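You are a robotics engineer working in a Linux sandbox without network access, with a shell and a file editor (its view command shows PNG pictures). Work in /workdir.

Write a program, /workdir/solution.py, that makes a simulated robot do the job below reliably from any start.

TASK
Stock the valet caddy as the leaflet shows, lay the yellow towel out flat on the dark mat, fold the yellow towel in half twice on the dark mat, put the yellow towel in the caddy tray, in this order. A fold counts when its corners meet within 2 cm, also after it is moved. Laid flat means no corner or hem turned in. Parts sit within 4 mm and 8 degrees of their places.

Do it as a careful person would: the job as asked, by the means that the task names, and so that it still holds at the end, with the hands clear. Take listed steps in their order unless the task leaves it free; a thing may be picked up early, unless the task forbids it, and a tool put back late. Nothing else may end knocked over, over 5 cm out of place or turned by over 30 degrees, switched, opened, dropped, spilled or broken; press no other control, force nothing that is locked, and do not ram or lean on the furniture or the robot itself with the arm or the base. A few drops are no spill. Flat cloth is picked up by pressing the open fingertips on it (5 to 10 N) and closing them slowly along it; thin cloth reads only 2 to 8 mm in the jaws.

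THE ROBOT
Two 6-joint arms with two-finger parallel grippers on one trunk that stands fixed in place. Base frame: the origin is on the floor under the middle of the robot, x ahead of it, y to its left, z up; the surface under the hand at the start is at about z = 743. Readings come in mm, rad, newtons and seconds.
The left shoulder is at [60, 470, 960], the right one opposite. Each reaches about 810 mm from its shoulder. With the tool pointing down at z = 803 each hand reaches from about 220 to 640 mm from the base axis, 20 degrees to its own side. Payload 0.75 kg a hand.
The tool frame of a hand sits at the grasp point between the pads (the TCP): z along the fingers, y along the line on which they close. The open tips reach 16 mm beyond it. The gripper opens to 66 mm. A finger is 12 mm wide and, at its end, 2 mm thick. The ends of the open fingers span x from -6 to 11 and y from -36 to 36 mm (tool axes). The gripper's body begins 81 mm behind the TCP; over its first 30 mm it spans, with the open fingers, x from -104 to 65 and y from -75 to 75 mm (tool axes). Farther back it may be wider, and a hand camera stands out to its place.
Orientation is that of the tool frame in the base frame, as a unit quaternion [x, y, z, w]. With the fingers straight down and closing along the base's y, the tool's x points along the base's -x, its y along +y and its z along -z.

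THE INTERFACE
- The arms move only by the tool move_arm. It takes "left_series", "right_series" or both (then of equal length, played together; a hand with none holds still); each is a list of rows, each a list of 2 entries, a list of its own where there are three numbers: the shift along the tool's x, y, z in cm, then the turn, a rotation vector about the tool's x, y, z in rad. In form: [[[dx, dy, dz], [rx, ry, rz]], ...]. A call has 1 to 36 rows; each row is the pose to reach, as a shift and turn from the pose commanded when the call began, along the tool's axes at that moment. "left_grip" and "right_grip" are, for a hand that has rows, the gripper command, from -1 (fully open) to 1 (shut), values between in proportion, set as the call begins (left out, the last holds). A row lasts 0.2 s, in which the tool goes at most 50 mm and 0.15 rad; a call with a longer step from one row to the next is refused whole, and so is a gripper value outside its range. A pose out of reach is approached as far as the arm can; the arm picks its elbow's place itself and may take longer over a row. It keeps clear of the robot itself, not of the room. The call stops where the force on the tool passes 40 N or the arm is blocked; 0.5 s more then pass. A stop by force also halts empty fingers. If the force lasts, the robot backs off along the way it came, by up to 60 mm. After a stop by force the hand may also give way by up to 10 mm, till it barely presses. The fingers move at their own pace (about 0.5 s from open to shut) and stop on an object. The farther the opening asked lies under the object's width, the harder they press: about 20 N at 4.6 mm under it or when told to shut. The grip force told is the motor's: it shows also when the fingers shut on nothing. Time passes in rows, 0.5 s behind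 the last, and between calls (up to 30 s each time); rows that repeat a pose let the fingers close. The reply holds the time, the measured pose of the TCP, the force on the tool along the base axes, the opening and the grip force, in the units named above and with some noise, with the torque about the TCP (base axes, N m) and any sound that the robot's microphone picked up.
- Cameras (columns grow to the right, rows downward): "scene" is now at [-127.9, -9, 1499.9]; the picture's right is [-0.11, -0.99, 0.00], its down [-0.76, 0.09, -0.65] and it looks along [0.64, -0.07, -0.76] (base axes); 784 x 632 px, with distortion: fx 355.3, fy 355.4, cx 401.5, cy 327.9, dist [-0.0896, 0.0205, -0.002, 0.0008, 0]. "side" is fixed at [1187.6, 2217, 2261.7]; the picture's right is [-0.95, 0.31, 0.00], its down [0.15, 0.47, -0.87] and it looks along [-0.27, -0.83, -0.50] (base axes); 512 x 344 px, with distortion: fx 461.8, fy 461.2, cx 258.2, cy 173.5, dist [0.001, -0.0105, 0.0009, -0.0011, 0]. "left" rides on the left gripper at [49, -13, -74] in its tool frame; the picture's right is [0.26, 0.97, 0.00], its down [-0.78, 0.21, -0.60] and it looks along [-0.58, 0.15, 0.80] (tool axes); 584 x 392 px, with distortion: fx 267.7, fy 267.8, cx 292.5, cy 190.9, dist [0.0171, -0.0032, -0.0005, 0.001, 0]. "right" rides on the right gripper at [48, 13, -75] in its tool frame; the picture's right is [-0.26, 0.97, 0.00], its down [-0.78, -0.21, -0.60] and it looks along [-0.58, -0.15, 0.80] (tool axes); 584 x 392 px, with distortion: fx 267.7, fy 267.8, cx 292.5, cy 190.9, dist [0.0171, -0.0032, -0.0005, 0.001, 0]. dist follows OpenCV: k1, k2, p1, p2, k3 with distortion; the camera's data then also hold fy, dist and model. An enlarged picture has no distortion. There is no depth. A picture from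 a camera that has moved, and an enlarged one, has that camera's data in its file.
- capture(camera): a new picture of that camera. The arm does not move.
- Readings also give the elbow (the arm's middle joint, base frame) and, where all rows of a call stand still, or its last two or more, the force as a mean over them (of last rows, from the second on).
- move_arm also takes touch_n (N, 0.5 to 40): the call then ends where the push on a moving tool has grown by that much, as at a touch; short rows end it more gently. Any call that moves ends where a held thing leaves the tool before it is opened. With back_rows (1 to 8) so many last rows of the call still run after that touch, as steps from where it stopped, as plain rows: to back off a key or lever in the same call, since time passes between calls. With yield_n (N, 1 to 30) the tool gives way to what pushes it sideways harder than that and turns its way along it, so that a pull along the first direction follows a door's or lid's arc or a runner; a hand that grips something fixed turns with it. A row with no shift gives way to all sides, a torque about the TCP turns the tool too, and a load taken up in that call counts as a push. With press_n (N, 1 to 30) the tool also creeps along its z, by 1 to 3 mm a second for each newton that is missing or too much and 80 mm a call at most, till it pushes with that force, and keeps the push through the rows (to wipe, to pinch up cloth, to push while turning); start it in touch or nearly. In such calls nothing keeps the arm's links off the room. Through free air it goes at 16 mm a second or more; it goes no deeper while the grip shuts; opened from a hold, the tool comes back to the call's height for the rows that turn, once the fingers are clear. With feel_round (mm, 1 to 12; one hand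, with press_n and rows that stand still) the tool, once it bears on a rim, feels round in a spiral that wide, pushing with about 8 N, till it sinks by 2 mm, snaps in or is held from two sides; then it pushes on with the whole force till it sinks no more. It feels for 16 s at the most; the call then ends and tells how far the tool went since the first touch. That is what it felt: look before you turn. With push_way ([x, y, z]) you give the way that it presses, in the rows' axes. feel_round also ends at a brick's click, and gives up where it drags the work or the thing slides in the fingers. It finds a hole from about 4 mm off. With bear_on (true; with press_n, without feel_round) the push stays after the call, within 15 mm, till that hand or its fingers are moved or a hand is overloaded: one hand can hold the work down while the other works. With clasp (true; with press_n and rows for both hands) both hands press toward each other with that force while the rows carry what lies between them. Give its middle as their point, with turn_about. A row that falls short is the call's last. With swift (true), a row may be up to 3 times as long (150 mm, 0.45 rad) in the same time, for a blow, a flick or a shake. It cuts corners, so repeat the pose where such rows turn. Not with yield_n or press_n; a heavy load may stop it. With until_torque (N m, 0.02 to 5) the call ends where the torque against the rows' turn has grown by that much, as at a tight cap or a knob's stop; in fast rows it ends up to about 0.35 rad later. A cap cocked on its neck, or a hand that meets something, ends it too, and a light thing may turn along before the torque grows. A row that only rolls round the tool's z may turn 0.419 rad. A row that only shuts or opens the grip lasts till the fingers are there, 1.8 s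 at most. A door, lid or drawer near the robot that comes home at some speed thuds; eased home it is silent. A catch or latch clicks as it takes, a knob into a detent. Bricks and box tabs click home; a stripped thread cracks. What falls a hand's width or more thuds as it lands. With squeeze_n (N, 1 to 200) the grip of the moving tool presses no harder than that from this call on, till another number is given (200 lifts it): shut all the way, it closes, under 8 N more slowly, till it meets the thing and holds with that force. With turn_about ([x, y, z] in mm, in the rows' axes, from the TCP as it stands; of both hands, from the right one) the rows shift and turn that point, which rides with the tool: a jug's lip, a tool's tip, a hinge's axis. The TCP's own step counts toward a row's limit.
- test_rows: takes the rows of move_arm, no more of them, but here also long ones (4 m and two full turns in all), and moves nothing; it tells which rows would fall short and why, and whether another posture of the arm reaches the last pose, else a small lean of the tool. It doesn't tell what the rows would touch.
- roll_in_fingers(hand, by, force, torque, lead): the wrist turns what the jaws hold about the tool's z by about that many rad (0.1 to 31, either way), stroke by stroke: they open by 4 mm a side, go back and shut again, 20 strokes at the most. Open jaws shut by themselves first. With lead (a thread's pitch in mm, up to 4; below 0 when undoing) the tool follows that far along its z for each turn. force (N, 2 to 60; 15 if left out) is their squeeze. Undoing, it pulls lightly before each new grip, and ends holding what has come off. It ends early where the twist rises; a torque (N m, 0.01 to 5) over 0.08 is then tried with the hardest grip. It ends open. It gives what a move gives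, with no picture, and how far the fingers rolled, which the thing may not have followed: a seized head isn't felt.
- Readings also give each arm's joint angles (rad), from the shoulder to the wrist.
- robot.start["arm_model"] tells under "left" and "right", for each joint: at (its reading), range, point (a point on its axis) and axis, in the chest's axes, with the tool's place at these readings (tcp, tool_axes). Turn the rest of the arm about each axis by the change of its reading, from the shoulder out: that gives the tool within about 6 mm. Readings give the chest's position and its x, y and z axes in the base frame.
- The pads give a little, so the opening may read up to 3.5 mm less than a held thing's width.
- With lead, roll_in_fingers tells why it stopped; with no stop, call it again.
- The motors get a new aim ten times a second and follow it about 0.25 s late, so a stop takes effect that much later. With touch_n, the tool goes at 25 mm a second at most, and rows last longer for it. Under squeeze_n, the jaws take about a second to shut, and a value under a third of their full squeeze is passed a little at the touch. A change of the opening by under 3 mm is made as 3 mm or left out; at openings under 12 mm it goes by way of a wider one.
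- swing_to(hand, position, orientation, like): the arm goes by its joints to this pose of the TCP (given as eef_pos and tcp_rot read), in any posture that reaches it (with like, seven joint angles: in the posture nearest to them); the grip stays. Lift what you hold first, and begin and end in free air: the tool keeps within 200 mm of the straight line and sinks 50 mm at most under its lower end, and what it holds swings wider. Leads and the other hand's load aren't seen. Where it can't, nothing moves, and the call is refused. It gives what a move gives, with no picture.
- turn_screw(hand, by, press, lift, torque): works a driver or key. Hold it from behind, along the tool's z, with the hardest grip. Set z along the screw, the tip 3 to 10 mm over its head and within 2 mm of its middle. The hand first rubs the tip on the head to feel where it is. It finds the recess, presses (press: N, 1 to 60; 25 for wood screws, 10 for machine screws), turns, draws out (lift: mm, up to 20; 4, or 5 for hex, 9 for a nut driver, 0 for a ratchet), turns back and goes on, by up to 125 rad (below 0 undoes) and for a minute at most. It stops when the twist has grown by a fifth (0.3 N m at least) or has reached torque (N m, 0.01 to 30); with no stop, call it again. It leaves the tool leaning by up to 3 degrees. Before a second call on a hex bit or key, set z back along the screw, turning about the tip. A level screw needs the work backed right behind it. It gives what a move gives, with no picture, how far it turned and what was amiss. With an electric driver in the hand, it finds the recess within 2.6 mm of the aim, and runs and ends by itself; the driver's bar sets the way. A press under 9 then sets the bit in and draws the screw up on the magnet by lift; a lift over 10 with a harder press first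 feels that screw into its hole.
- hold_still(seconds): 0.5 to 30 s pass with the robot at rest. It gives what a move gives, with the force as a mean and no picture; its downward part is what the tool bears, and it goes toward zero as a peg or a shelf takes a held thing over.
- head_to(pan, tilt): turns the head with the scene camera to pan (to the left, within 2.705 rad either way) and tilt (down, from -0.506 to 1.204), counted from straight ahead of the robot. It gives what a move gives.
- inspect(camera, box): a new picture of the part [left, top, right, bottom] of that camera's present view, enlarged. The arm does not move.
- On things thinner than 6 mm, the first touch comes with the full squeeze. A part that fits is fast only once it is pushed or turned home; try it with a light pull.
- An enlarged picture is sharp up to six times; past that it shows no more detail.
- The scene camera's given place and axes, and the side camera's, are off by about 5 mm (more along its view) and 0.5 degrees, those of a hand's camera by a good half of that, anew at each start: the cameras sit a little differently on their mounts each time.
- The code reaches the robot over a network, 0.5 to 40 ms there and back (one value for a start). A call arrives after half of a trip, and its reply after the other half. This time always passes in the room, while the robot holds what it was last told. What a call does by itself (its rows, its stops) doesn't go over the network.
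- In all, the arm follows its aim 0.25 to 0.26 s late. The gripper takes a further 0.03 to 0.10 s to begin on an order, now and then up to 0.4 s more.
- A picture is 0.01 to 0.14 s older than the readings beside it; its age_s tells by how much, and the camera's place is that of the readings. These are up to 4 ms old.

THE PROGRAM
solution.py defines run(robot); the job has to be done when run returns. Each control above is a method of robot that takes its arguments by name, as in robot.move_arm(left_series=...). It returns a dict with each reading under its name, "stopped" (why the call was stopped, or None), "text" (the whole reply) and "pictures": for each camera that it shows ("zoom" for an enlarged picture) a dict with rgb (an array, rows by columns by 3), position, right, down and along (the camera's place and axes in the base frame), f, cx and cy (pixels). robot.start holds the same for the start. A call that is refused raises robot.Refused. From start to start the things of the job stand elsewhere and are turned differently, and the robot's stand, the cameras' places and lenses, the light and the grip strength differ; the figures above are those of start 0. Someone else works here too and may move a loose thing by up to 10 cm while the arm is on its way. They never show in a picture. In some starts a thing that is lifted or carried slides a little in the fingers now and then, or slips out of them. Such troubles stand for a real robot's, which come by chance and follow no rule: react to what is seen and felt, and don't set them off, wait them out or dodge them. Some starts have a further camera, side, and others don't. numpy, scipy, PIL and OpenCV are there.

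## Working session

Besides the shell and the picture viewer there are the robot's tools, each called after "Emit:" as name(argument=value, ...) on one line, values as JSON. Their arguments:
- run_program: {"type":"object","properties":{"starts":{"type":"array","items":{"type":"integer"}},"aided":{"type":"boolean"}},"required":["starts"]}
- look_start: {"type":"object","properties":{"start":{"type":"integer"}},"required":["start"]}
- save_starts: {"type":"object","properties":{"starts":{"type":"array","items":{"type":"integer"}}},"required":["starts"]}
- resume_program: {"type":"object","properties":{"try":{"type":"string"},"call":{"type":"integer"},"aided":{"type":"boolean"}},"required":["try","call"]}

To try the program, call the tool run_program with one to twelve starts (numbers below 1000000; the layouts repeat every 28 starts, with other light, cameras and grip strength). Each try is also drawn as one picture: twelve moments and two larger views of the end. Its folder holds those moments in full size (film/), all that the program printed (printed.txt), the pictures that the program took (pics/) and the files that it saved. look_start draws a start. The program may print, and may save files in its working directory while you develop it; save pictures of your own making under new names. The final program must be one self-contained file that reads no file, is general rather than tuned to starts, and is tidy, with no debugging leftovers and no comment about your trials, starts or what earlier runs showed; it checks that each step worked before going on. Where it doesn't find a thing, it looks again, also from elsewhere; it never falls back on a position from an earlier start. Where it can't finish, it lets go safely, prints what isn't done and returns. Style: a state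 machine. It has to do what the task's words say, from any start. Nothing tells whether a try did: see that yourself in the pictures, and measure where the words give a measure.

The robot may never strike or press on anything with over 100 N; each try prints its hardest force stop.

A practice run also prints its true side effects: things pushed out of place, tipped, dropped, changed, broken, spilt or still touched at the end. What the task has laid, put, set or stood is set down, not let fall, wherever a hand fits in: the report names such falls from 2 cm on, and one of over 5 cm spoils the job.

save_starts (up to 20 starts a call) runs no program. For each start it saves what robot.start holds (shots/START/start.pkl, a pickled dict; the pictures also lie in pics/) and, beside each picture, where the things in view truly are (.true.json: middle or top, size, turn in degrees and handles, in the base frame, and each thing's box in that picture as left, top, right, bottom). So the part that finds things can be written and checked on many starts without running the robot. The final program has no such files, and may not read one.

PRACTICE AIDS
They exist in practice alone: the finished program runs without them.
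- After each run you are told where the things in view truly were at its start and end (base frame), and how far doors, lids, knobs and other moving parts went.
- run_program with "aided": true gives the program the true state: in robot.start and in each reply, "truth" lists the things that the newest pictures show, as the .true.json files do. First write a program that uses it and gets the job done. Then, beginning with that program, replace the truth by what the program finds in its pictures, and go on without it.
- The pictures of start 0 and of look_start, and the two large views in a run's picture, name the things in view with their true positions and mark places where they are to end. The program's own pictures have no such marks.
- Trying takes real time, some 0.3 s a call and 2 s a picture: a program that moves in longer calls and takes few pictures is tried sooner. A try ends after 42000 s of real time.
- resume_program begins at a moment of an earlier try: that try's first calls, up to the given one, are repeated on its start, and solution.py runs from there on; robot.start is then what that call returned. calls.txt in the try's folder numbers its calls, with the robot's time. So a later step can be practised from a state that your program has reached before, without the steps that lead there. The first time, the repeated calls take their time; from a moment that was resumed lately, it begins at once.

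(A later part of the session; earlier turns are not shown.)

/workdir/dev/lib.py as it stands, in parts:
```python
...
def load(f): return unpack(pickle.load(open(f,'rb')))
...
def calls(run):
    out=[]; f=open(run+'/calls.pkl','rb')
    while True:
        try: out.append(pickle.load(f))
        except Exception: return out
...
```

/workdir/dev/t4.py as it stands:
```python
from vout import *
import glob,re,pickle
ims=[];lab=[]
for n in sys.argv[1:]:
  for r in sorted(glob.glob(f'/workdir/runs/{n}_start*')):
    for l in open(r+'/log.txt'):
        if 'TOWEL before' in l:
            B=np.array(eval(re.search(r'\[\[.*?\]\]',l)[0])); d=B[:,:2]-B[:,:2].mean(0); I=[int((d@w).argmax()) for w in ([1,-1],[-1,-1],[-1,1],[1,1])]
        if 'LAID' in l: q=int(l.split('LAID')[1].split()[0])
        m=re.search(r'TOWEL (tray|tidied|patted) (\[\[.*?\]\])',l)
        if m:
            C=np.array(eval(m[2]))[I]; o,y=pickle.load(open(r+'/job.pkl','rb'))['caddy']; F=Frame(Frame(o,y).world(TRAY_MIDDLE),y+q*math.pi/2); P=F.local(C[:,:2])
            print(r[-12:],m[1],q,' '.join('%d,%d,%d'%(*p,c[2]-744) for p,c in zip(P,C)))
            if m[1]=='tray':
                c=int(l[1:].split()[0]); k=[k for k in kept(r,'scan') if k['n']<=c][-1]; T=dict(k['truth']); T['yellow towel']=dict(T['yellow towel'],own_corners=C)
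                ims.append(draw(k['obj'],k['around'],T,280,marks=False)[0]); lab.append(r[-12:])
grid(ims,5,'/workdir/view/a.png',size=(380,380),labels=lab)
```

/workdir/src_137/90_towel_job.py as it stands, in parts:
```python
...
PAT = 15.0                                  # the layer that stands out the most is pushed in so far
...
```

```bash
cd /workdir; python3 dev/sq.py 137; python3 dev/t3.py 137; cd dev; python3 t4.py 137
```

```text
421 D O 461:96 F1 MATCH_ONCE F2 MATCH_AGAIN ST C DONE 2078r
424 D O 461:94 STRETCH 493:98 F1 MATCH_ONCE F2 MATCH_AGAIN ST C DONE 2234r
425 D !catch the towel D O 502:94 STRETCH 531:96 F1 MATCH_ONCE F2 !to be seen 1897r
426 D O 471:99 F1 MATCH_ONCE F2 MATCH_AGAIN ST C DONE 2180r
428 D O 468:91 S 503:95 T 555:99 F1 MATCH_ONCE F2 MATCH_AGAIN !is not even 1951r
430 D O 479:97 F1 MATCH_ONCE F2 MATCH_AGAIN ST C !in the tray 1909r
431 D O 454:89 STRETCH 485:92 S 520:87 STRETCH 554:88 STRETCH 584:89 S 623:93 STRETCH 655:98 T 699:91 STRETCH 727:92 2011r
433 D O 463:96 STRETCH 492:99 F1 MATCH_ONCE F2 MATCH_AGAIN ST C !in the tray 2023r
436 D O 465:95 STRETCH 499:97 F1 MATCH_ONCE F2 MATCH_AGAIN ST C DONE 2184r
439 D O 474:100 F1 MATCH_ONCE F2 MATCH_AGAIN ST C DONE 2109r
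444 D O 483:96 STRETCH 510:97 F1 MATCH_ONCE F2 MATCH_AGAIN ST C !too far apart 2332r
445 D O 476:93 STRETCH 506:94 STRETCH 534:96 STRETCH 570:96 F1 MATCH_ONCE F2 MATCH_AGAIN ST C !too far apart 2427r
137_start421 r2.6 l10.2 z3,4=21,20 far(-2,8) >(-1,4) rough 10/12 F2 3,6 7,5 1,4 z9 tray 8/12 tidied 14/14 DONE
137_start424 r2.0 r2.0 r2.0 l10.2 z3,4=37,10 far(-5,9) >(-3,4) rough 28/30 F2 1,7 6,6 0,-12 z14 tray 27/31 tidied 15/16 DONE
137_start425 r2.2 r2.2 r2.2 l1.8 z3,4=19,1 far(-2,2) >(-1,0) seen
137_start426 r2.4 l2.1 z3,4=23,20 far(-2,2) >(-2,0) rough 19/21 F2 -2,5 -1,-9 -5,-10 z11 tray 29/29 tidied 14/14 DONE
137_start428 r9.5 r8.3 l3.6 z3,4=43,13 far(8,-6) >(10,-6) even
137_start430 r2.6 l3.2 z3,4=20,10 far(2,18) >(2,7) rough 18/19 F2 3,8 3,6 -4,1 z8 tray 143/143 tray
137_start433 r5.5 l1.2 l2.0 z3,4=9,6 far(-1,6) >(-1,5) rough 30/33 F2 0,8 -3,2 4,-5 z16 tray 128/128 tray
137_start436 r2.7 l3.1 z3,4=22,10 far(-5,7) >(-5,3) rough 9/15 F2 -2,3 1,10 -1,6 z13 tray 10/16 tidied 11/15 DONE
137_start439 r10.6 r10.6 r2.6 l2.3 z3,4=52,24 far(-3,3) >(-3,3) rough 28/31 F2 -3,7 3,11 -2,3 z19 tray 26/29 tidied 26/28 DONE
137_start444 r2.6 l3.6 z3,4=23,20 far(-10,10) >(-9,6) rough 15/17 F2 -10,13 -3,-1 -8,-1 z13 tray 24/26 apart
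137_start445 r2.4 l9.4 z3,4=21,14 far(18,31) >(-2,2) rough 10/18 F2 0,5 5,5 3,3 z13 tray 23/23 apartTraceback (most recent call last):
  File "/workdir/dev/t4.py", line 12, in <module>
    C=np.array(eval(m[2]))[I]; o,y=pickle.load(open(r+'/job.pkl','rb'))['caddy']; F=Frame(Frame(o,y).world(TRAY_MIDDLE),y+q*math.pi/2); P=F.local(C[:,:2])
                                                                                                                          ^
NameError: name 'q' is not defined
```

```bash
cd /workdir; cat dev/t4.py; grep -h LAID runs/137_start421/printed.txt; cat dev/vo.py dev/vs.py dev/vd.py; cat dev/hooks.py
```

```text
from vout import *
import glob,re,pickle
ims=[];lab=[]
for n in sys.argv[1:]:
  for r in sorted(glob.glob(f'/workdir/runs/{n}_start*')):
    for l in open(r+'/log.txt'):
        if 'TOWEL before' in l:
            B=np.array(eval(re.search(r'\[\[.*?\]\]',l)[0])); d=B[:,:2]-B[:,:2].mean(0); I=[int((d@w).argmax()) for w in ([1,-1],[-1,-1],[-1,1],[1,1])]
        if 'LAID' in l: q=int(l.split('LAID')[1].split()[0])
        m=re.search(r'TOWEL (tray|tidied|patted) (\[\[.*?\]\])',l)
        if m:
            C=np.array(eval(m[2]))[I]; o,y=pickle.load(open(r+'/job.pkl','rb'))['caddy']; F=Frame(Frame(o,y).world(TRAY_MIDDLE),y+q*math.pi/2); P=F.local(C[:,:2])
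            print(r[-12:],m[1],q,' '.join('%d,%d,%d'%(*p,c[2]-744) for p,c in zip(P,C)))
            if m[1]=='tray':
                c=int(l[1:].split()[0]); k=[k for k in kept(r,'scan') if k['n']<=c][-1]; T=dict(k['truth']); T['yellow towel']=dict(T['yellow towel'],own_corners=C)
                ims.append(draw(k['obj'],k['around'],T,280,marks=False)[0]); lab.append(r[-12:])
grid(ims,5,'/workdir/view/a.png',size=(380,380),labels=lab)
"""vo.py cols size STATE RUN... : top views of the scans after a state (first time only unless ALL=1)"""
from vout import *
import glob,re
cols,sz=map(int,sys.argv[1:3]); st=sys.argv[3]; ims=[];lab=[]
for n in sys.argv[4:]:
  for r in sorted(glob.glob(f'/workdir/runs/{int(n):03d}_start*')):
    ks=None; last=None
    for l in open(r+'/log.txt'):
        if '] == ' in l and 'FIND_TOWEL' not in l: last=l.split('== ')[1].strip()
        if 'TROUBLE' in l: last=None
        if 'TOWEL scan' in l and last==st:
            c=int(l[1:].split()[0]); ks=ks or kept(r,'scan'); k=[k for k in ks if k['n']<=c][-1]
            T=dict(k['truth']); T['yellow towel']=dict(T['yellow towel'],own_corners=eval(re.search(r'\[\[.*?\]\]',l)[0]))
            im,o=draw(k['obj'],k['around'],T,440,marks=False); ims.append(im); lab.append(f"{r.split('/')[-1]} n{c} {l.split('open')[1].split()[0]}")
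            if not os.environ.get('ALL'): break
grid(ims,cols,'/workdir/view/a.png',size=(sz,sz),labels=lab)
"""vs.py RUN cols size mm start:call,call ... : top views of the scans nearest after those calls"""
from vout import *
n,cols,sz,mm=map(int,sys.argv[1:5]); ims=[];lab=[]
for a in sys.argv[5:]:
    s,cs=a.split(':'); ks=kept(f'/workdir/runs/{n:03d}_start{s}','scan')
    for c in map(int,cs.split(',')):
        k=next(k for k in ks if k['n']>=c-1); im,o=draw(k['obj'],k['around'],k['truth'] if 'yellow towel' in k['truth'] else None,mm,marks=False); ims.append(im); lab.append(f"{s} n{k['n']}")
grid(ims,cols,'/workdir/view/a.png',size=(sz,sz),labels=lab)
"""vd.py RUN tag cols : a kept picture of each start"""
from lib import *
import glob
ims=[];lab=[]
for r in sorted(glob.glob(f'/workdir/runs/{int(sys.argv[1]):03d}_start*')):
    for k in sorted([k for t in sys.argv[2].split(',') for k in kept(r,t)],key=lambda k:k['n']): ims.append(k['obj'].rgb); lab.append(r.split('start')[1]+' '+str(k['n']))
c=int(sys.argv[3]); grid(ims,c,'/workdir/view/a.png',size=(1500//c,1200//c),labels=lab)
# ---- development hooks
import pickle as _pickle, time as _time, os as _os, traceback as _tb
class Dev:
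    cur=None; first=0
    def __init__(s,robot):
        s._r=robot; s.start=robot.start; s.Refused=robot.Refused; s.n=0; s.t=robot.start.get('time',0); s.t0=_time.time()
        s.f=open('log.txt','w'); s.T={}; s.calls=open('calls.pkl','wb'); Dev.cur=s; s._note('start',{},robot.start); s.k=0; s.pics=[]
        _os.makedirs('dbg',exist_ok=True)
    def _note(s,name,kw,r):
        for t in r.get('truth') or []: s.T[t['name']]=t
        s.t=r.get('time',s.t)
        _pickle.dump((s.n,name,kw,{k:v for k,v in r.items() if k!='pictures'}),s.calls); s.calls.flush()
    def __getattr__(s,name):
        def call(**kw):
            s.n+=1; r=getattr(s._r,name)(**kw); s._note(name,kw,r)
            extra=[l for l in r['text'].split('\n') if any(w in l for w in ('stopped','reach','sound','heard','left the','slip','thud','click')) and 'as much as was asked' not in l]
            if extra and name!='test_rows': trace('   !',name,' | '.join(extra)[:260])
            return r
        return call
def _fmt(a):
    if isinstance(a,np.ndarray): return str(np.round(a.astype(float),1 if np.abs(a).max(initial=0)>5 else 2).tolist()).replace(' ','')
    if isinstance(a,(float,np.floating)): return '%.2f'%a
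    if isinstance(a,(list,tuple)): return '['+','.join(_fmt(x) for x in a)+']'
    return str(a)
def trace(*a):
    s=Dev.cur; print(f'[{s.n+Dev.first} {s.t:.0f}s {_time.time()-s.t0:.0f}r]',*[_fmt(x) for x in a],file=s.f,flush=True)
def keep(tag,obj=None,**kw):
    """saves views (as png + pickle) or other objects"""
    s=Dev.cur; s.k+=1; base=f'dbg/{s.k:03d}_{tag}'
    def pack(o):
        if isinstance(o,View):
            d=dict(o.__dict__); d['rgb']=cv2.imencode('.png',o.rgb)[1]; d['free']=cv2.imencode('.png',o.free.astype(np.uint8))[1]
            return ('View',{k:v for k,v in d.items() if k in('rgb','free','origin','axes','lens','distortion','size','joints','eye')})
        if isinstance(o,(Frame,Place)): return (type(o).__name__,dict(o.__dict__))
        if isinstance(o,Arm): return o.name
        if isinstance(o,(list,tuple)): return [pack(x) for x in o]
        if isinstance(o,dict): return {pack(k):pack(x) for k,x in o.items()}
        return o
    _pickle.dump(dict(obj=pack(obj),truth=dict(s.T),n=s.n,**pack(kw)),open(base+'.pkl','wb'))
def refresh_truth():
    s=Dev.cur; s.capture(camera='scene'); return s.T
def snap(tag,c,h):
    """scene zoom for my own eyes"""
    s=Dev.cur; v=View(s.start['pictures']['scene']) if 'scene' in s.start['pictures'] else getattr(s,'_sv',None) if '_sv' in s.__dict__ else None
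    if v is None: v=s._sv=View(s.capture(camera='scene')['pictures']['scene'])
    P=np.array([[c[0]+a*h[0],c[1]+b*h[1],c[2]+e*h[2]] for a in (-1,1) for b in (-1,1) for e in (-1,1)])
    uv=v.project(P); lo=np.maximum(uv.min(0),0); hi=np.minimum(uv.max(0),[783,631])
    z=View(s.inspect(camera='scene',box=[int(lo[0]),int(lo[1]),int(hi[0]),int(hi[1])])['pictures']['zoom']); keep(tag,z); return z
def guarded(fn):
    def run(robot):
        d=Dev(robot)
        try: fn(d)
        except Exception: trace('CRASH',_tb.format_exc()[-900:]); print('CRASH',_tb.format_exc()[-200:])
        trace('end')
    return run
def report(part):
    if not Dev.cur.T: return
    T=refresh_truth(); t=T['valet caddy']; F=Frame(np.array(t['centre'][:2]),math.radians(t['yaw']))
    trace('RESULT',part.colour,F.local(T[part.name]['centre']),T[part.name]['centre'][2],T[part.name]['tilt'],t['centre'])
def towel(tag=''):
    T=refresh_truth(); t=T['yellow towel']; c=np.array(t['own_corners'])
    trace('TOWEL',tag,c,'open',t['lies_open'],'top',t['top_z'],{k:v for k,v in t.items() if k not in('name','centre','corners','top_z','own_corners','lies_open','box')})
    return c
def save_job(job,name='job'):
    rig=job.rig
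    d=dict(start={k:v for k,v in Dev.cur.start.items() if k!='pictures'},arms=[dict(offsets=a.offsets,mount=a.mount,lag=a.lag,gains=a.gains) for a in rig.arms],
           mat=(job.mat.origin,job.mat.yaw),caddy=(job.caddy.origin,job.caddy.yaw) if job.caddy else None,n=Dev.cur.n,first=Dev.first)
    _pickle.dump(d,open(name+'.pkl','wb')); trace('SAVED',name)
def scene(mat,tag,z=800.,h=(260,330,80)): return snap(tag,at(mat.origin+[0,40],z),h)
def jaws(rig,arm,tag='jaws'):
    if not Dev.jaws: return
    u,w=(292+(35 if arm.name=='left' else -35)*0,150)
    z=rig._true_view(arm,Dev.cur.inspect(camera=arm.name,box=[u-110,w-100,u+110,w+120])['pictures']['zoom']); keep(tag,z)
Dev.jaws=True
def fold_dist(c):
    d=length(c[:,None]-c[None]); return np.round(d[np.triu_indices(4,1)])
def closeup(rig,arm,p,tag='close',half=45):
    try:
        pl=arm.viewpoints(p,260,HOVER_Z-20)[0]; rig.travel(arm,pl,height=HOVER_Z,opening=FULL_OPENING,pause=2)
    except (Trouble,IndexError) as t: trace('no closeup',t); return
    v=rig.look(arm); P=np.array(p)+half*np.array([[1,1,0],[1,-1,0],[-1,1,0],[-1,-1,0],[0,0,.6]]); keep(tag,rig.enlarge(arm,v,P),p=p)
def sweep_truth(outwards):
    T=refresh_truth()
    if not T: return ''
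    d=Dev.before[:,:2]-Dev.before[:,:2].mean(0); L=np.array(T['yellow towel']['own_corners'])[[int((d@w).argmax()) for w in ([1,-1],[-1,-1],[-1,1],[1,1])]]
    tip=Dev.rig.right.place.tip
    return ' '.join('L%d(%s,z%d)'%(i+1,','.join('%d'%round(v) for v in outwards@(p-tip)[:2]),round(p[2]-MAT_Z)) for i,p in enumerate(L) if length(p-tip)<150)
_rig_init=Rig.__init__
def _rig_new(s,r): _rig_init(s,r); Dev.rig=s
Rig.__init__=_rig_new
```

```bash
cd /workdir; grep -n "LAID" src/90_towel_job.py solution.py; grep -h "LAID" runs/137_start4*/log.txt | head -3; sed -n '/== STOW/,$p' runs/137_start421/log.txt | cut -c1-200 | grep -v "^\S* \S* \S*   \(down\|pressed\)" | head -70
```

```text
src/90_towel_job.py:421:                trace('LAID', quarters, roll, laid.yaw - packet.yaw + self.towel.box()[0].yaw, 0, offset[1])  # dev
solution.py:2521:                trace('LAID', quarters, roll, laid.yaw - packet.yaw + self.towel.box()[0].yaw, 0, offset[1])  # dev
[648 997s 1649r] LAID 2 1.57 5.43 0 15
[675 1076s 1808r] LAID 2 1.57 3.93 0 15
[638 1007s 1625r] LAID 2 -1.57 3.46 0 13
[644 991s 1643r] == STOW
[644 991s 1643r] SAVED job
[646 995s 1647r] caddy 0.48 [445.3,-513.3]
[648 997s 1649r] caddy contrast 0.32
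[648 997s 1649r] LAID 2 1.57 5.43 0 15
[662 1018s 1699r]   pinched [355.4,-86.7,745.5] 7.80
[663 1020s 1706r]   scooped [357.3,-94.9] [3.22,1.86] 6.10
[664 1020s 1707r] TOWEL held3 [[461.0,-183.0,752.0],[452.0,-182.0,744.0],[462.0,-183.0,745.0],[461.0,-187.0,747.0]] open 0.21 top 781.00 {}
[664 1020s 1707r] FOLD held [12.0,7.0,6.0,10.0,11.0,5.0] 6.10 -0.00
[669 1038s 1784r] TOWEL in [[463.0,-662.0,754.0],[470.0,-665.0,745.0],[466.0,-667.0,747.0],[468.0,-667.0,748.0]] open 0.21 top 793.00 {}
[669 1038s 1784r] FOLD in [12.0,9.0,9.0,5.0,4.0,2.0]
[671 1042s 1796r] == CHECK_TRAY
[671 1042s 1796r] SAVED job
[676 1046s 1802r] TOWEL tray [[462.0,-662.0,754.0],[470.0,-665.0,745.0],[466.0,-667.0,747.0],[468.0,-667.0,748.0]] open 0.25 top 768.00 {}
[676 1046s 1802r] TRAY [2.6,8.2] [12.0,9.0,10.0,5.0,4.0,2.0]
[676 1046s 1802r] measures [479.3,-552.9] 0.74 [-2.6,-9.1,-4.5,-10.9] rag 6.14 area 0.25
[676 1046s 1802r] PAT [-0.73,-0.68] 7.00 162.80
[683 1060s 1824r]   drag [0.57,1.8] lead [5.3,6.0] [-9.5,-0.2,9.2]
[684 1060s 1825r] TOWEL patting [[479.0,-648.0,755.0],[480.0,-656.0,745.0],[482.0,-653.0,747.0],[483.0,-654.0,751.0]] open 0.24 top 776.00 {}
[691 1067s 1842r] TOWEL patted [[465.0,-660.0,755.0],[475.0,-661.0,745.0],[469.0,-664.0,746.0],[471.0,-665.0,748.0]] open 0.25 top 767.00 {}
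[691 1067s 1842r] PAT [0.68,-0.73] 7.00 161.33
[699 1084s 1868r]   drag [-1.53,1.71] lead [-9.5,10.9] [11.4,-10.1,9.1]
[700 1084s 1869r] TOWEL patting [[461.0,-647.0,752.0],[464.0,-649.0,745.0],[460.0,-651.0,746.0],[462.0,-649.0,748.0]] open 0.25 top 770.00 {}
[707 1090s 1888r] TOWEL patted [[464.0,-659.0,754.0],[468.0,-660.0,745.0],[465.0,-663.0,746.0],[468.0,-663.0,747.0]] open 0.25 top 767.00 {}
[716 1104s 1917r] SWEEP [0.0,0.0] reach [42.3,41.7] edge [0.0,0.0] L1(38,45,z2) L2(40,50,z4) L3(42,47,z5) L4(35,46,z14)
[718 1108s 1934r]   drag [-2.45,-0.27] lead [1.24,0.29] [-2.5,-0.2,8.7]
[720 1108s 1935r] SWEEP [6.5,-9.0] reach [38.8,50.6] edge [2.91,-0.09] L1(32,54,z2) L2(33,59,z4) L3(40,51,z6) L4(35,47,z15)
[722 1110s 1953r]   drag [0.07,0.45] lead [-5.3,-10.1] [9.6,4.1,10.6]
[724 1110s 1955r] SWEEP [11.8,5.4] reach [37.9,39.6] edge [7.3,3.2] L1(26,40,z2) L2(29,49,z3) L3(37,48,z5) L4(34,48,z12)
[725 1112s 1966r]   drag [0.29,-0.35] lead [3.1,5.3] [-4.8,-2.0,6.6]
[726 1112s 1967r] SWEEP end [9.0,-1.0] [9.4,-0.9] L1(29,46,z2) L2(31,56,z3) L3(40,54,z4) L4(35,46,z14)
[733 1119s 1986r] TOWEL tidied [[469.0,-668.0,752.0],[468.0,-661.0,745.0],[463.0,-669.0,746.0],[468.0,-675.0,748.0]] open 0.26 top 768.00 {}
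[733 1119s 1986r] FINAL [10.0,9.0,8.0,9.0,14.0,8.0]
[733 1119s 1986r] PAT [-0.73,-0.68] 3.78 166.21
[742 1139s 2014r]   drag [-3.06,2.33] lead [-4.4,11.0] [7.4,-9.8,8.3]
[743 1139s 2015r] TOWEL patting [[485.0,-657.0,756.0],[480.0,-654.0,745.0],[481.0,-658.0,745.0],[487.0,-662.0,750.0]] open 0.25 top 776.00 {}
[750 1146s 2027r] TOWEL patted [[470.0,-667.0,752.0],[478.0,-657.0,745.0],[474.0,-663.0,745.0],[476.0,-669.0,745.0]] open 0.26 top 768.00 {}
[750 1146s 2027r] PAT [0.68,-0.73] 7.00 166.92
[759 1163s 2055r]   drag [1.2,1.6] lead [-3.7,13.6] [9.1,-10.8,9.6]
[760 1163s 2056r] TOWEL patting [[455.0,-654.0,757.0],[471.0,-649.0,745.0],[461.0,-653.0,745.0],[460.0,-657.0,745.0]] open 0.25 top 775.00 {}
[767 1170s 2069r] TOWEL patted [[461.0,-666.0,761.0],[468.0,-656.0,745.0],[456.0,-651.0,745.0],[462.0,-670.0,750.0]] open 0.26 top 767.00 {}
[767 1170s 2069r] measures [482.5,-557.3] 0.71 [-5.3,-9.6,4.6,-3.5] rag 12.80 area 0.26
[768 1172s 2070r] == DONE
[769 1172s 2071r] == FIND_TOWEL
[769 1172s 2071r] SAVED job
[774 1179s 2078r] TOWEL scan [[461.0,-666.0,761.0],[468.0,-656.0,745.0],[456.0,-651.0,745.0],[462.0,-670.0,750.0]] open 0.26 top 767.00 {}
[774 1179s 2078r] end
```

```bash
cd /workdir; cat > dev/t5.py <<'EOF'
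"""t5.py [-v] RUN.. : corner spread (xy/3D) at each tag from fold 2 on; -v: u,v,z of layers 2..4 from layer 1"""
import sys,glob,re,numpy as np
for n in [a for a in sys.argv[1:] if a[0]!='-']:
  for r in sorted(glob.glob(f'/workdir/runs/{n}*')):
    out=[]; U=None
    for l in open(r+'/log.txt'):
        if 'TOWEL before' in l:
            B=np.array(eval(re.search(r'\[\[.*?\]\]',l)[0])); d=B[:,:2]-B[:,:2].mean(0); I=[int((d@w).argmax()) for w in ([1,-1],[-1,-1],[-1,1],[1,1])]; I=[I[0],I[3],I[2],I[1]]
        if '] PAT' in l: U=np.array(eval(re.search(r'PAT (\[.*?\])',l)[1])); out.append('<%.0f,%s>'%(float(l.split()[-2]),l.split()[-1][:3]))
        m=re.search(r'TOWEL (rough|fold2|held3|tray|tidied|patted) (\[\[.*?\]\])',l)
        if m:
            C=np.array(eval(m[2]))[I]; D=C[:,None]-C[None]
            out.append('%s %d/%d'%(m[1][:5] if m[1]!='patted' else 'p',np.linalg.norm(D[...,:2],axis=-1).max().round(),np.linalg.norm(D,axis=-1).max().round()))
            if '-v' in sys.argv: out[-1]+=' '+' '.join('%d,%d,%d'%(*(c[:2]-C[0,:2]),c[2]-744) for c in C)+'\n'
    if out: print(r[-12:],' '.join(out))
EOF
python3 dev/t5.py 137
```

```text
137_start421 rough 10/13 fold2 9/9 <7,168> p 7/11 <7,164> p 7/12 held3 10/12 tray 9/12 <7,162> p 10/14 <7,161> p 6/10 tidie 14/14 <4,166> p 13/15 <7,166> p 20/22
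137_start424 rough 28/31 fold2 19/22 <7,168> p 17/20 <7,168> p 13/19 held3 14/21 tray 28/31 <-4,162> p 27/29 <-4,161> p 29/31 tidie 15/17 <7,167> p 13/19 <-10,162> p 16/17
137_start426 rough 19/22 fold2 15/18 <7,169> p 16/18 <7,167> p 13/17 held3 13/18 tray 29/30 <7,160> p 29/31 <1,166> p 23/29 tidie 14/15 <7,165> p 19/20 <-10,168> p 22/22
137_start430 rough 19/20 fold2 10/12 <7,167> p 8/11 <7,166> p 9/11 held3 10/12 tray 144/144
137_start433 rough 30/33 fold2 14/19 <7,168> p 13/20 <7,167> p 15/26 held3 22/27 tray 128/129
137_start436 rough 9/15 fold2 10/13 <7,168> p 12/15 <7,167> p 14/16 held3 17/18 tray 10/17 <7,164> p 12/16 <7,160> p 10/16 tidie 11/15 <7,168> p 12/15 <4,167> p 16/18
137_start439 rough 28/31 fold2 11/18 <7,168> p 11/17 <7,165> p 10/19 held3 13/20 tray 27/29 <7,162> p 24/24 <7,165> p 25/26 tidie 26/28 <7,164> p 22/22 <3,165> p 27/27
137_start444 rough 15/17 fold2 16/18 <7,168> p 17/17 <7,171> p 14/15 held3 16/16 tray 24/27 <-4,168> p 24/24 <-10,169> p 21/23
137_start445 rough 10/19 fold2 7/13 <7,167> p 17/21 <7,167> p 20/22 held3 22/23 tray 23/24 <-3,171> p 27/28 <1,164> p 27/29
```

```bash
cd /workdir; for s in 430 433 444 445; do echo; echo $s; sed -n '/== STOW/,$p' runs/137_start$s/log.txt | cut -c1-220 | grep -v "^\S* \S* \S*   \(down\|pressed\|drag\)" | grep -v "SAVED\|caddy\|PAT\|patt"| head -30; done
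```

```text
430
[674 1046s 1766r] == STOW
[678 1053s 1773r] LAID 2 -1.57 1.77 0 15
[692 1078s 1821r]   pinched [347.2,-86.3,746.2] 6.70
[693 1079s 1823r]   scooped [346.7,-92.2] [1.97,2.82] 6.40
[694 1079s 1824r] TOWEL held3 [[440.0,-170.0,752.0],[435.0,-174.0,744.0],[445.0,-176.0,744.0],[445.0,-176.0,750.0]] open 0.21 top 783.00 {}
[694 1079s 1824r] FOLD held [10.0,11.0,8.0,10.0,12.0,6.0] 6.40 0.00
[699 1098s 1892r] TOWEL in [[528.0,-342.0,745.0],[491.0,-332.0,748.0],[432.0,-368.0,745.0],[393.0,-290.0,751.0]] open 0.22 top 809.00 {}
[699 1098s 1892r] FOLD in [38.0,99.0,145.0,69.0,107.0,87.0]
[701 1100s 1899r] == CHECK_TRAY
[706 1105s 1904r] TOWEL tray [[528.0,-339.0,745.0],[490.0,-331.0,746.0],[432.0,-368.0,745.0],[393.0,-290.0,749.0]] open 0.24 top 808.00 {}
[706 1105s 1904r] TRAY [14.5,-35.6] [39.0,100.0,144.0,69.0,105.0,87.0]
[706 1105s 1904r] measures [476.6,-381.8] 0.56 [-22.4,72.7,-35.9,28.4] rag 37.22 area 0.24
[706 1105s 1904r] measures [476.6,-381.8] 0.56 [-22.4,72.7,-35.9,28.4] rag 37.22 area 0.24
[706 1105s 1904r] TROUBLE the towel does not lie folded in the tray
[706 1105s 1904r] == FIND_TOWEL
[711 1110s 1909r] TOWEL scan [[528.0,-339.0,745.0],[490.0,-331.0,746.0],[432.0,-368.0,745.0],[393.0,-290.0,749.0]] open 0.24 top 808.00 {}
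[711 1110s 1909r] end

433
[679 1083s 1887r] == STOW
[683 1088s 1892r] LAID 2 1.57 4.86 0 19
[693 1104s 1915r]    ! move_arm stopped in row 3 (right hand): the held thing left the tool; the commanded pose is now the measured one
[697 1110s 1944r]   pinched [338.7,-106.4,745.7] 7.40
[698 1110s 1950r]   scooped [339.5,-112.3] [0.91,1.83] 6.60
[699 1110s 1951r] TOWEL held3 [[416.0,-192.0,761.0],[432.0,-190.0,744.0],[438.0,-191.0,745.0],[426.0,-189.0,763.0]] open 0.21 top 781.00 {}
[699 1110s 1951r] FOLD held [23.0,27.0,11.0,6.0,20.0,22.0] 6.60 -0.00
[704 1129s 2009r] TOWEL in [[310.0,-611.0,756.0],[316.0,-645.0,763.0],[388.0,-632.0,745.0],[392.0,-714.0,741.0]] open 0.26 top 803.00 {}
[704 1129s 2009r] FOLD in [35.0,82.0,133.0,75.0,105.0,82.0]
[706 1132s 2015r] == CHECK_TRAY
[711 1136s 2020r] TOWEL tray [[311.0,-614.0,755.0],[315.0,-645.0,763.0],[388.0,-632.0,745.0],[391.0,-714.0,741.0]] open 0.27 top 798.00 {}
[711 1136s 2020r] TRAY [11.2,-45.8] [32.0,80.0,129.0,76.0,105.0,82.0]
[711 1136s 2020r] measures [377.6,-587.4] 0.19 [-7.3,74.1,-26.2,49.1] rag 33.54 area 0.28
[711 1136s 2020r] measures [377.6,-587.4] 0.19 [-7.3,74.1,-26.2,49.1] rag 33.54 area 0.28
[711 1136s 2020r] TROUBLE the towel does not lie folded in the tray
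[711 1136s 2020r] == FIND_TOWEL
[714 1139s 2023r] TOWEL scan [[311.0,-614.0,755.0],[315.0,-645.0,763.0],[388.0,-632.0,745.0],[391.0,-714.0,741.0]] open 0.27 top 798.00 {}
[714 1139s 2023r] measures [378.5,-587.5] 0.19 [-168.5,-85.4,-175.1,-106.8] rag 38.61 area 0.27
[714 1139s 2023r] end

444
[696 1112s 1823r] == STOW
[700 1118s 1829r] LAID 2 -1.57 3.45 0 13
[713 1142s 1862r]    ! move_arm stopped in row 3 (right hand): the held thing left the tool; the commanded pose is now the measured one
[714 1144s 1871r]   pinched [362.1,-91.2,747.8] 3.40
[715 1144s 1874r]   scooped [363.9,-92.9] [-0.67,1.36] 3.10
[716 1144s 1875r] TOWEL held3 [[473.0,-154.0,754.0],[469.0,-161.0,744.0],[483.0,-153.0,744.0],[473.0,-158.0,752.0]] open 0.22 top 789.00 {}
[716 1144s 1875r] FOLD held [13.0,14.0,4.0,16.0,9.0,14.0] 3.10 0.00
[722 1168s 1973r] TOWEL in [[327.0,-502.0,761.0],[306.0,-491.0,745.0],[305.0,-514.0,759.0],[317.0,-507.0,755.0]] open 0.24 top 792.00 {}
[722 1168s 1973r] FOLD in [29.0,25.0,13.0,27.0,22.0,14.0]
[724 1171s 1984r] == CHECK_TRAY
[729 1176s 1989r] TOWEL tray [[324.0,-499.0,753.0],[306.0,-491.0,745.0],[305.0,-514.0,759.0],[316.0,-508.0,755.0]] open 0.27 top 775.00 {}
[729 1176s 1989r] TRAY [-1.8,-7.7] [21.0,25.0,12.0,27.0,22.0,13.0]
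[729 1176s 1989r] measures [405.8,-539.4] 0.43 [7.0,10.0,-8.8,-4.2] rag 16.27 area 0.27
[770 1237s 2100r] SWEEP [0.0,0.0] reach [34.4,32.6] edge [0.0,0.0] L1(24,32,z2) L2(33,17,z2) L3(22,18,z4) L4(11,23,z5)
[773 1240s 2113r] SWEEP [5.1,-8.5] reach [29.6,39.8] edge [0.33,-1.24] L1(19,40,z2) L2(28,26,z2) L3(19,23,z4) L4(11,23,z5)
[777 1243s 2135r] SWEEP [7.9,6.1] reach [26.8,24.7] edge [0.29,-1.78] L1(16,26,z2) L2(26,12,z3) L3(16,11,z3) L4(11,21,z4)
[788 1258s 2183r] SWEEP [0.0,0.0] reach [33.9,33.2] edge [0.0,0.0] L1(23,32,z2) L2(33,18,z4) L3(24,19,z5) L4(20,33,z8)
[791 1260s 2192r] SWEEP [5.9,-8.2] reach [28.9,39.9] edge [0.84,-1.47] L1(17,40,z2) L2(27,25,z4) L3(22,23,z5) L4(20,32,z10)
[794 1261s 2202r] SWEEP [10.0,4.1] reach [24.1,32.1] edge [0.28,2.98] L1(13,28,z2) L2(24,14,z2) L3(19,18,z6) L4(19,32,z11)
[806 1276s 2253r] SWEEP [0.0,0.0] reach [36.0,33.0] edge [0.0,0.0] L1(22,32,z2) L2(33,17,z4) L3(33,18,z7) L4(29,23,z23)
[809 1278s 2264r] SWEEP [5.5,-7.8] reach [31.3,39.5] edge [0.89,-1.37] L1(17,40,z2) L2(29,21,z9) L3(28,21,z10) L4(22,19,z28)
[813 1281s 2284r] SWEEP [8.4,5.1] reach [23.8,28.9] edge [-3.74,0.89] L1(14,28,z2) L2(25,9,z6) L3(25,7,z12) L4(20,20,z27)
[817 1286s 2318r] TROUBLE the towel's corners lie too far apart
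[821 1303s 2332r] end

445
[743 1180s 1973r] == STOW
[747 1185s 1978r] LAID 2 1.57 4.50 0 15
[760 1206s 2016r]   pinched [343.8,-64.4,746.3] 7.20
[761 1206s 2021r]   scooped [346.9,-68.9] [1.25,0.01] 6.70
[762 1206s 2022r] TOWEL held3 [[454.0,-143.0,751.0],[450.0,-121.0,744.0],[455.0,-133.0,744.0],[458.0,-140.0,744.0]] open 0.21 top 788.00 {}
[762 1206s 2022r] FOLD held [23.0,12.0,9.0,13.0,21.0,8.0] 6.70 -0.00
[767 1224s 2103r] TOWEL in [[402.0,-460.0,753.0],[412.0,-481.0,745.0],[413.0,-480.0,747.0],[402.0,-468.0,747.0]] open 0.23 top 788.00 {}
[767 1224s 2103r] FOLD in [25.0,24.0,10.0,2.0,17.0,16.0]
[769 1226s 2111r] == CHECK_TRAY
[776 1233s 2120r] TOWEL tray [[400.0,-462.0,753.0],[412.0,-481.0,745.0],[413.0,-481.0,747.0],[402.0,-468.0,746.0]] open 0.25 top 772.00 {}
[776 1233s 2120r] TRAY [-1.3,-6.3] [24.0,24.0,9.0,2.0,16.0,17.0]
[776 1233s 2120r] measures [499.9,-425.1] -0.27 [-10.7,-10.7,13.3,-16.9] rag 14.72 area 0.25
[823 1303s 2285r] SWEEP [0.0,0.0] reach [30.5,33.7] edge [0.0,0.0] L1(29,7,z2) L2(35,15,z4) L3(29,29,z2) L4(24,34,z9)
[826 1305s 2295r] SWEEP [4.9,-6.1] reach [26.5,33.5] edge [0.8,-6.3] L1(24,14,z2) L2(31,21,z4) L3(28,30,z2) L4(23,33,z13)
[837 1318s 2346r] SWEEP [0.0,0.0] reach [33.2,26.0] edge [0.0,0.0] L1(32,7,z2) L2(39,16,z2) L3(35,24,z3) L4(33,26,z12)
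[848 1331s 2397r] SWEEP [0.0,0.0] reach [35.0,21.5] edge [0.0,0.0] L1(31,4,z2) L2(40,13,z3) L3(38,19,z4) L4(31,20,z18)
[851 1335s 2416r] TROUBLE the towel's corners lie too far apart
[855 1351s 2427r] end
```

```bash
cd /workdir/dev; python3 vs.py 137 4 380 330 430:706 433:711 444:729 445:776 424:700 426:690 439:680 421:676; ls ../runs/137_start430/film; grep -n "" ../runs/137_start430/calls.txt | sed -n 694,702p | cut -c1-200; python3 - <<'EOF'
import pickle
for s in (430,433,424,426):
    f=open(f'/workdir/runs/137_start{s}/calls.pkl','rb'); C=[]
    while True:
        try: C.append(pickle.load(f))
        except EOFError: break
    n=[int(l[1:].split()[0]) for l in open(f'/workdir/runs/137_start{s}/log.txt') if 'TOWEL held3' in l][0]
    for c in C[n-1:n+6]:
        if 'right_width' in c[3]: print(s,c[0],c[1],len(c[2].get('right_series',[])),c[3]['time'],c[3]['right_eef_pos'],c[3]['right_width'],c[3]['right_contact_force'])
EOF
```

```text
00_0s.png
01_99s.png
02_232s.png
03_580s.png
04_731s.png
05_838s.png
06_866s.png
07_887s.png
08_935s.png
09_1009s.png
10_1079s.png
11_1111s.png
694:694 1078.7 s capture
695:695 1083.1 s move_arm
696:696 1090.4 s move_arm
697:697 1093.0 s move_arm
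698:698 1097.8 s move_arm
699:699 1097.8 s capture
700:700 1099.2 s move_arm
701:701 1100.5 s move_arm
702:702 1102.9 s move_arm
430 693 move_arm 1 1078.7 [346.7, -97.1, 767.9] 6.4 [-1.0, -0.7, -4.2]
430 695 move_arm 19 1083.1 [417.1, -106.0, 1036.3] 6.4 [-11.1, -11.6, -7.6]
430 696 move_arm 31 1090.4 [462.9, -285.9, 1047.3] 2.0 [9.2, 5.5, 0.9]
430 697 move_arm 10 1093.0 [459.6, -289.0, 875.7] 2.0 [2.1, 0.1, 3.5]
430 698 move_arm 21 1097.8 [494.1, -461.4, 772.8] 2.3 [-6.4, 0.1, 3.1]
433 698 move_arm 1 1110.4 [338.2, -115.8, 769.1] 6.6 [-1.2, 0.2, -4.6]
433 700 move_arm 19 1114.8 [405.1, -120.9, 1042.4] 6.6 [-11.2, -10.3, -6.7]
433 701 move_arm 30 1121.5 [377.3, -673.9, 1037.3] 5.9 [-6.4, 6.0, -4.0]
433 702 move_arm 9 1123.9 [378.0, -676.1, 883.8] 5.9 [0.3, -1.4, 4.1]
433 703 move_arm 21 1128.7 [357.4, -498.3, 776.2] 5.9 [3.0, -1.2, 4.2]
424 690 move_arm 1 1098.7 [346.1, -86.7, 771.1] 6.1 [1.2, 3.1, -4.9]
424 692 move_arm 19 1103.1 [417.4, -94.0, 1037.2] 5.1 [-10.4, -10.4, -6.0]
424 693 move_arm 33 1110.3 [280.3, -701.1, 1035.1] 4.1 [-3.2, 4.8, -2.6]
424 694 move_arm 9 1112.7 [281.5, -707.0, 885.4] 4.1 [0.7, -1.2, 3.7]
424 695 move_arm 21 1117.5 [409.3, -581.8, 773.0] 4.1 [-5.8, 1.1, 1.0]
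426 654 move_arm 1 1036.0 [351.8, -55.8, 772.5] 5.4 [1.2, 3.2, -5.2]
426 656 move_arm 19 1040.4 [423.6, -55.0, 1042.1] 5.4 [10.9, 13.0, 5.3]
426 657 move_arm 36 1048.3 [309.3, -389.3, 1049.4] 4.5 [5.7, 3.8, 2.9]
426 658 move_arm 11 1051.0 [280.0, -477.9, 1038.3] 4.2 [7.0, 1.3, 2.2]
426 659 move_arm 9 1053.4 [279.8, -476.6, 878.9] 4.2 [0.6, 0.3, 2.9]
426 660 move_arm 21 1058.2 [448.2, -403.1, 773.2] 4.2 [-7.9, -1.5, 1.9]
```

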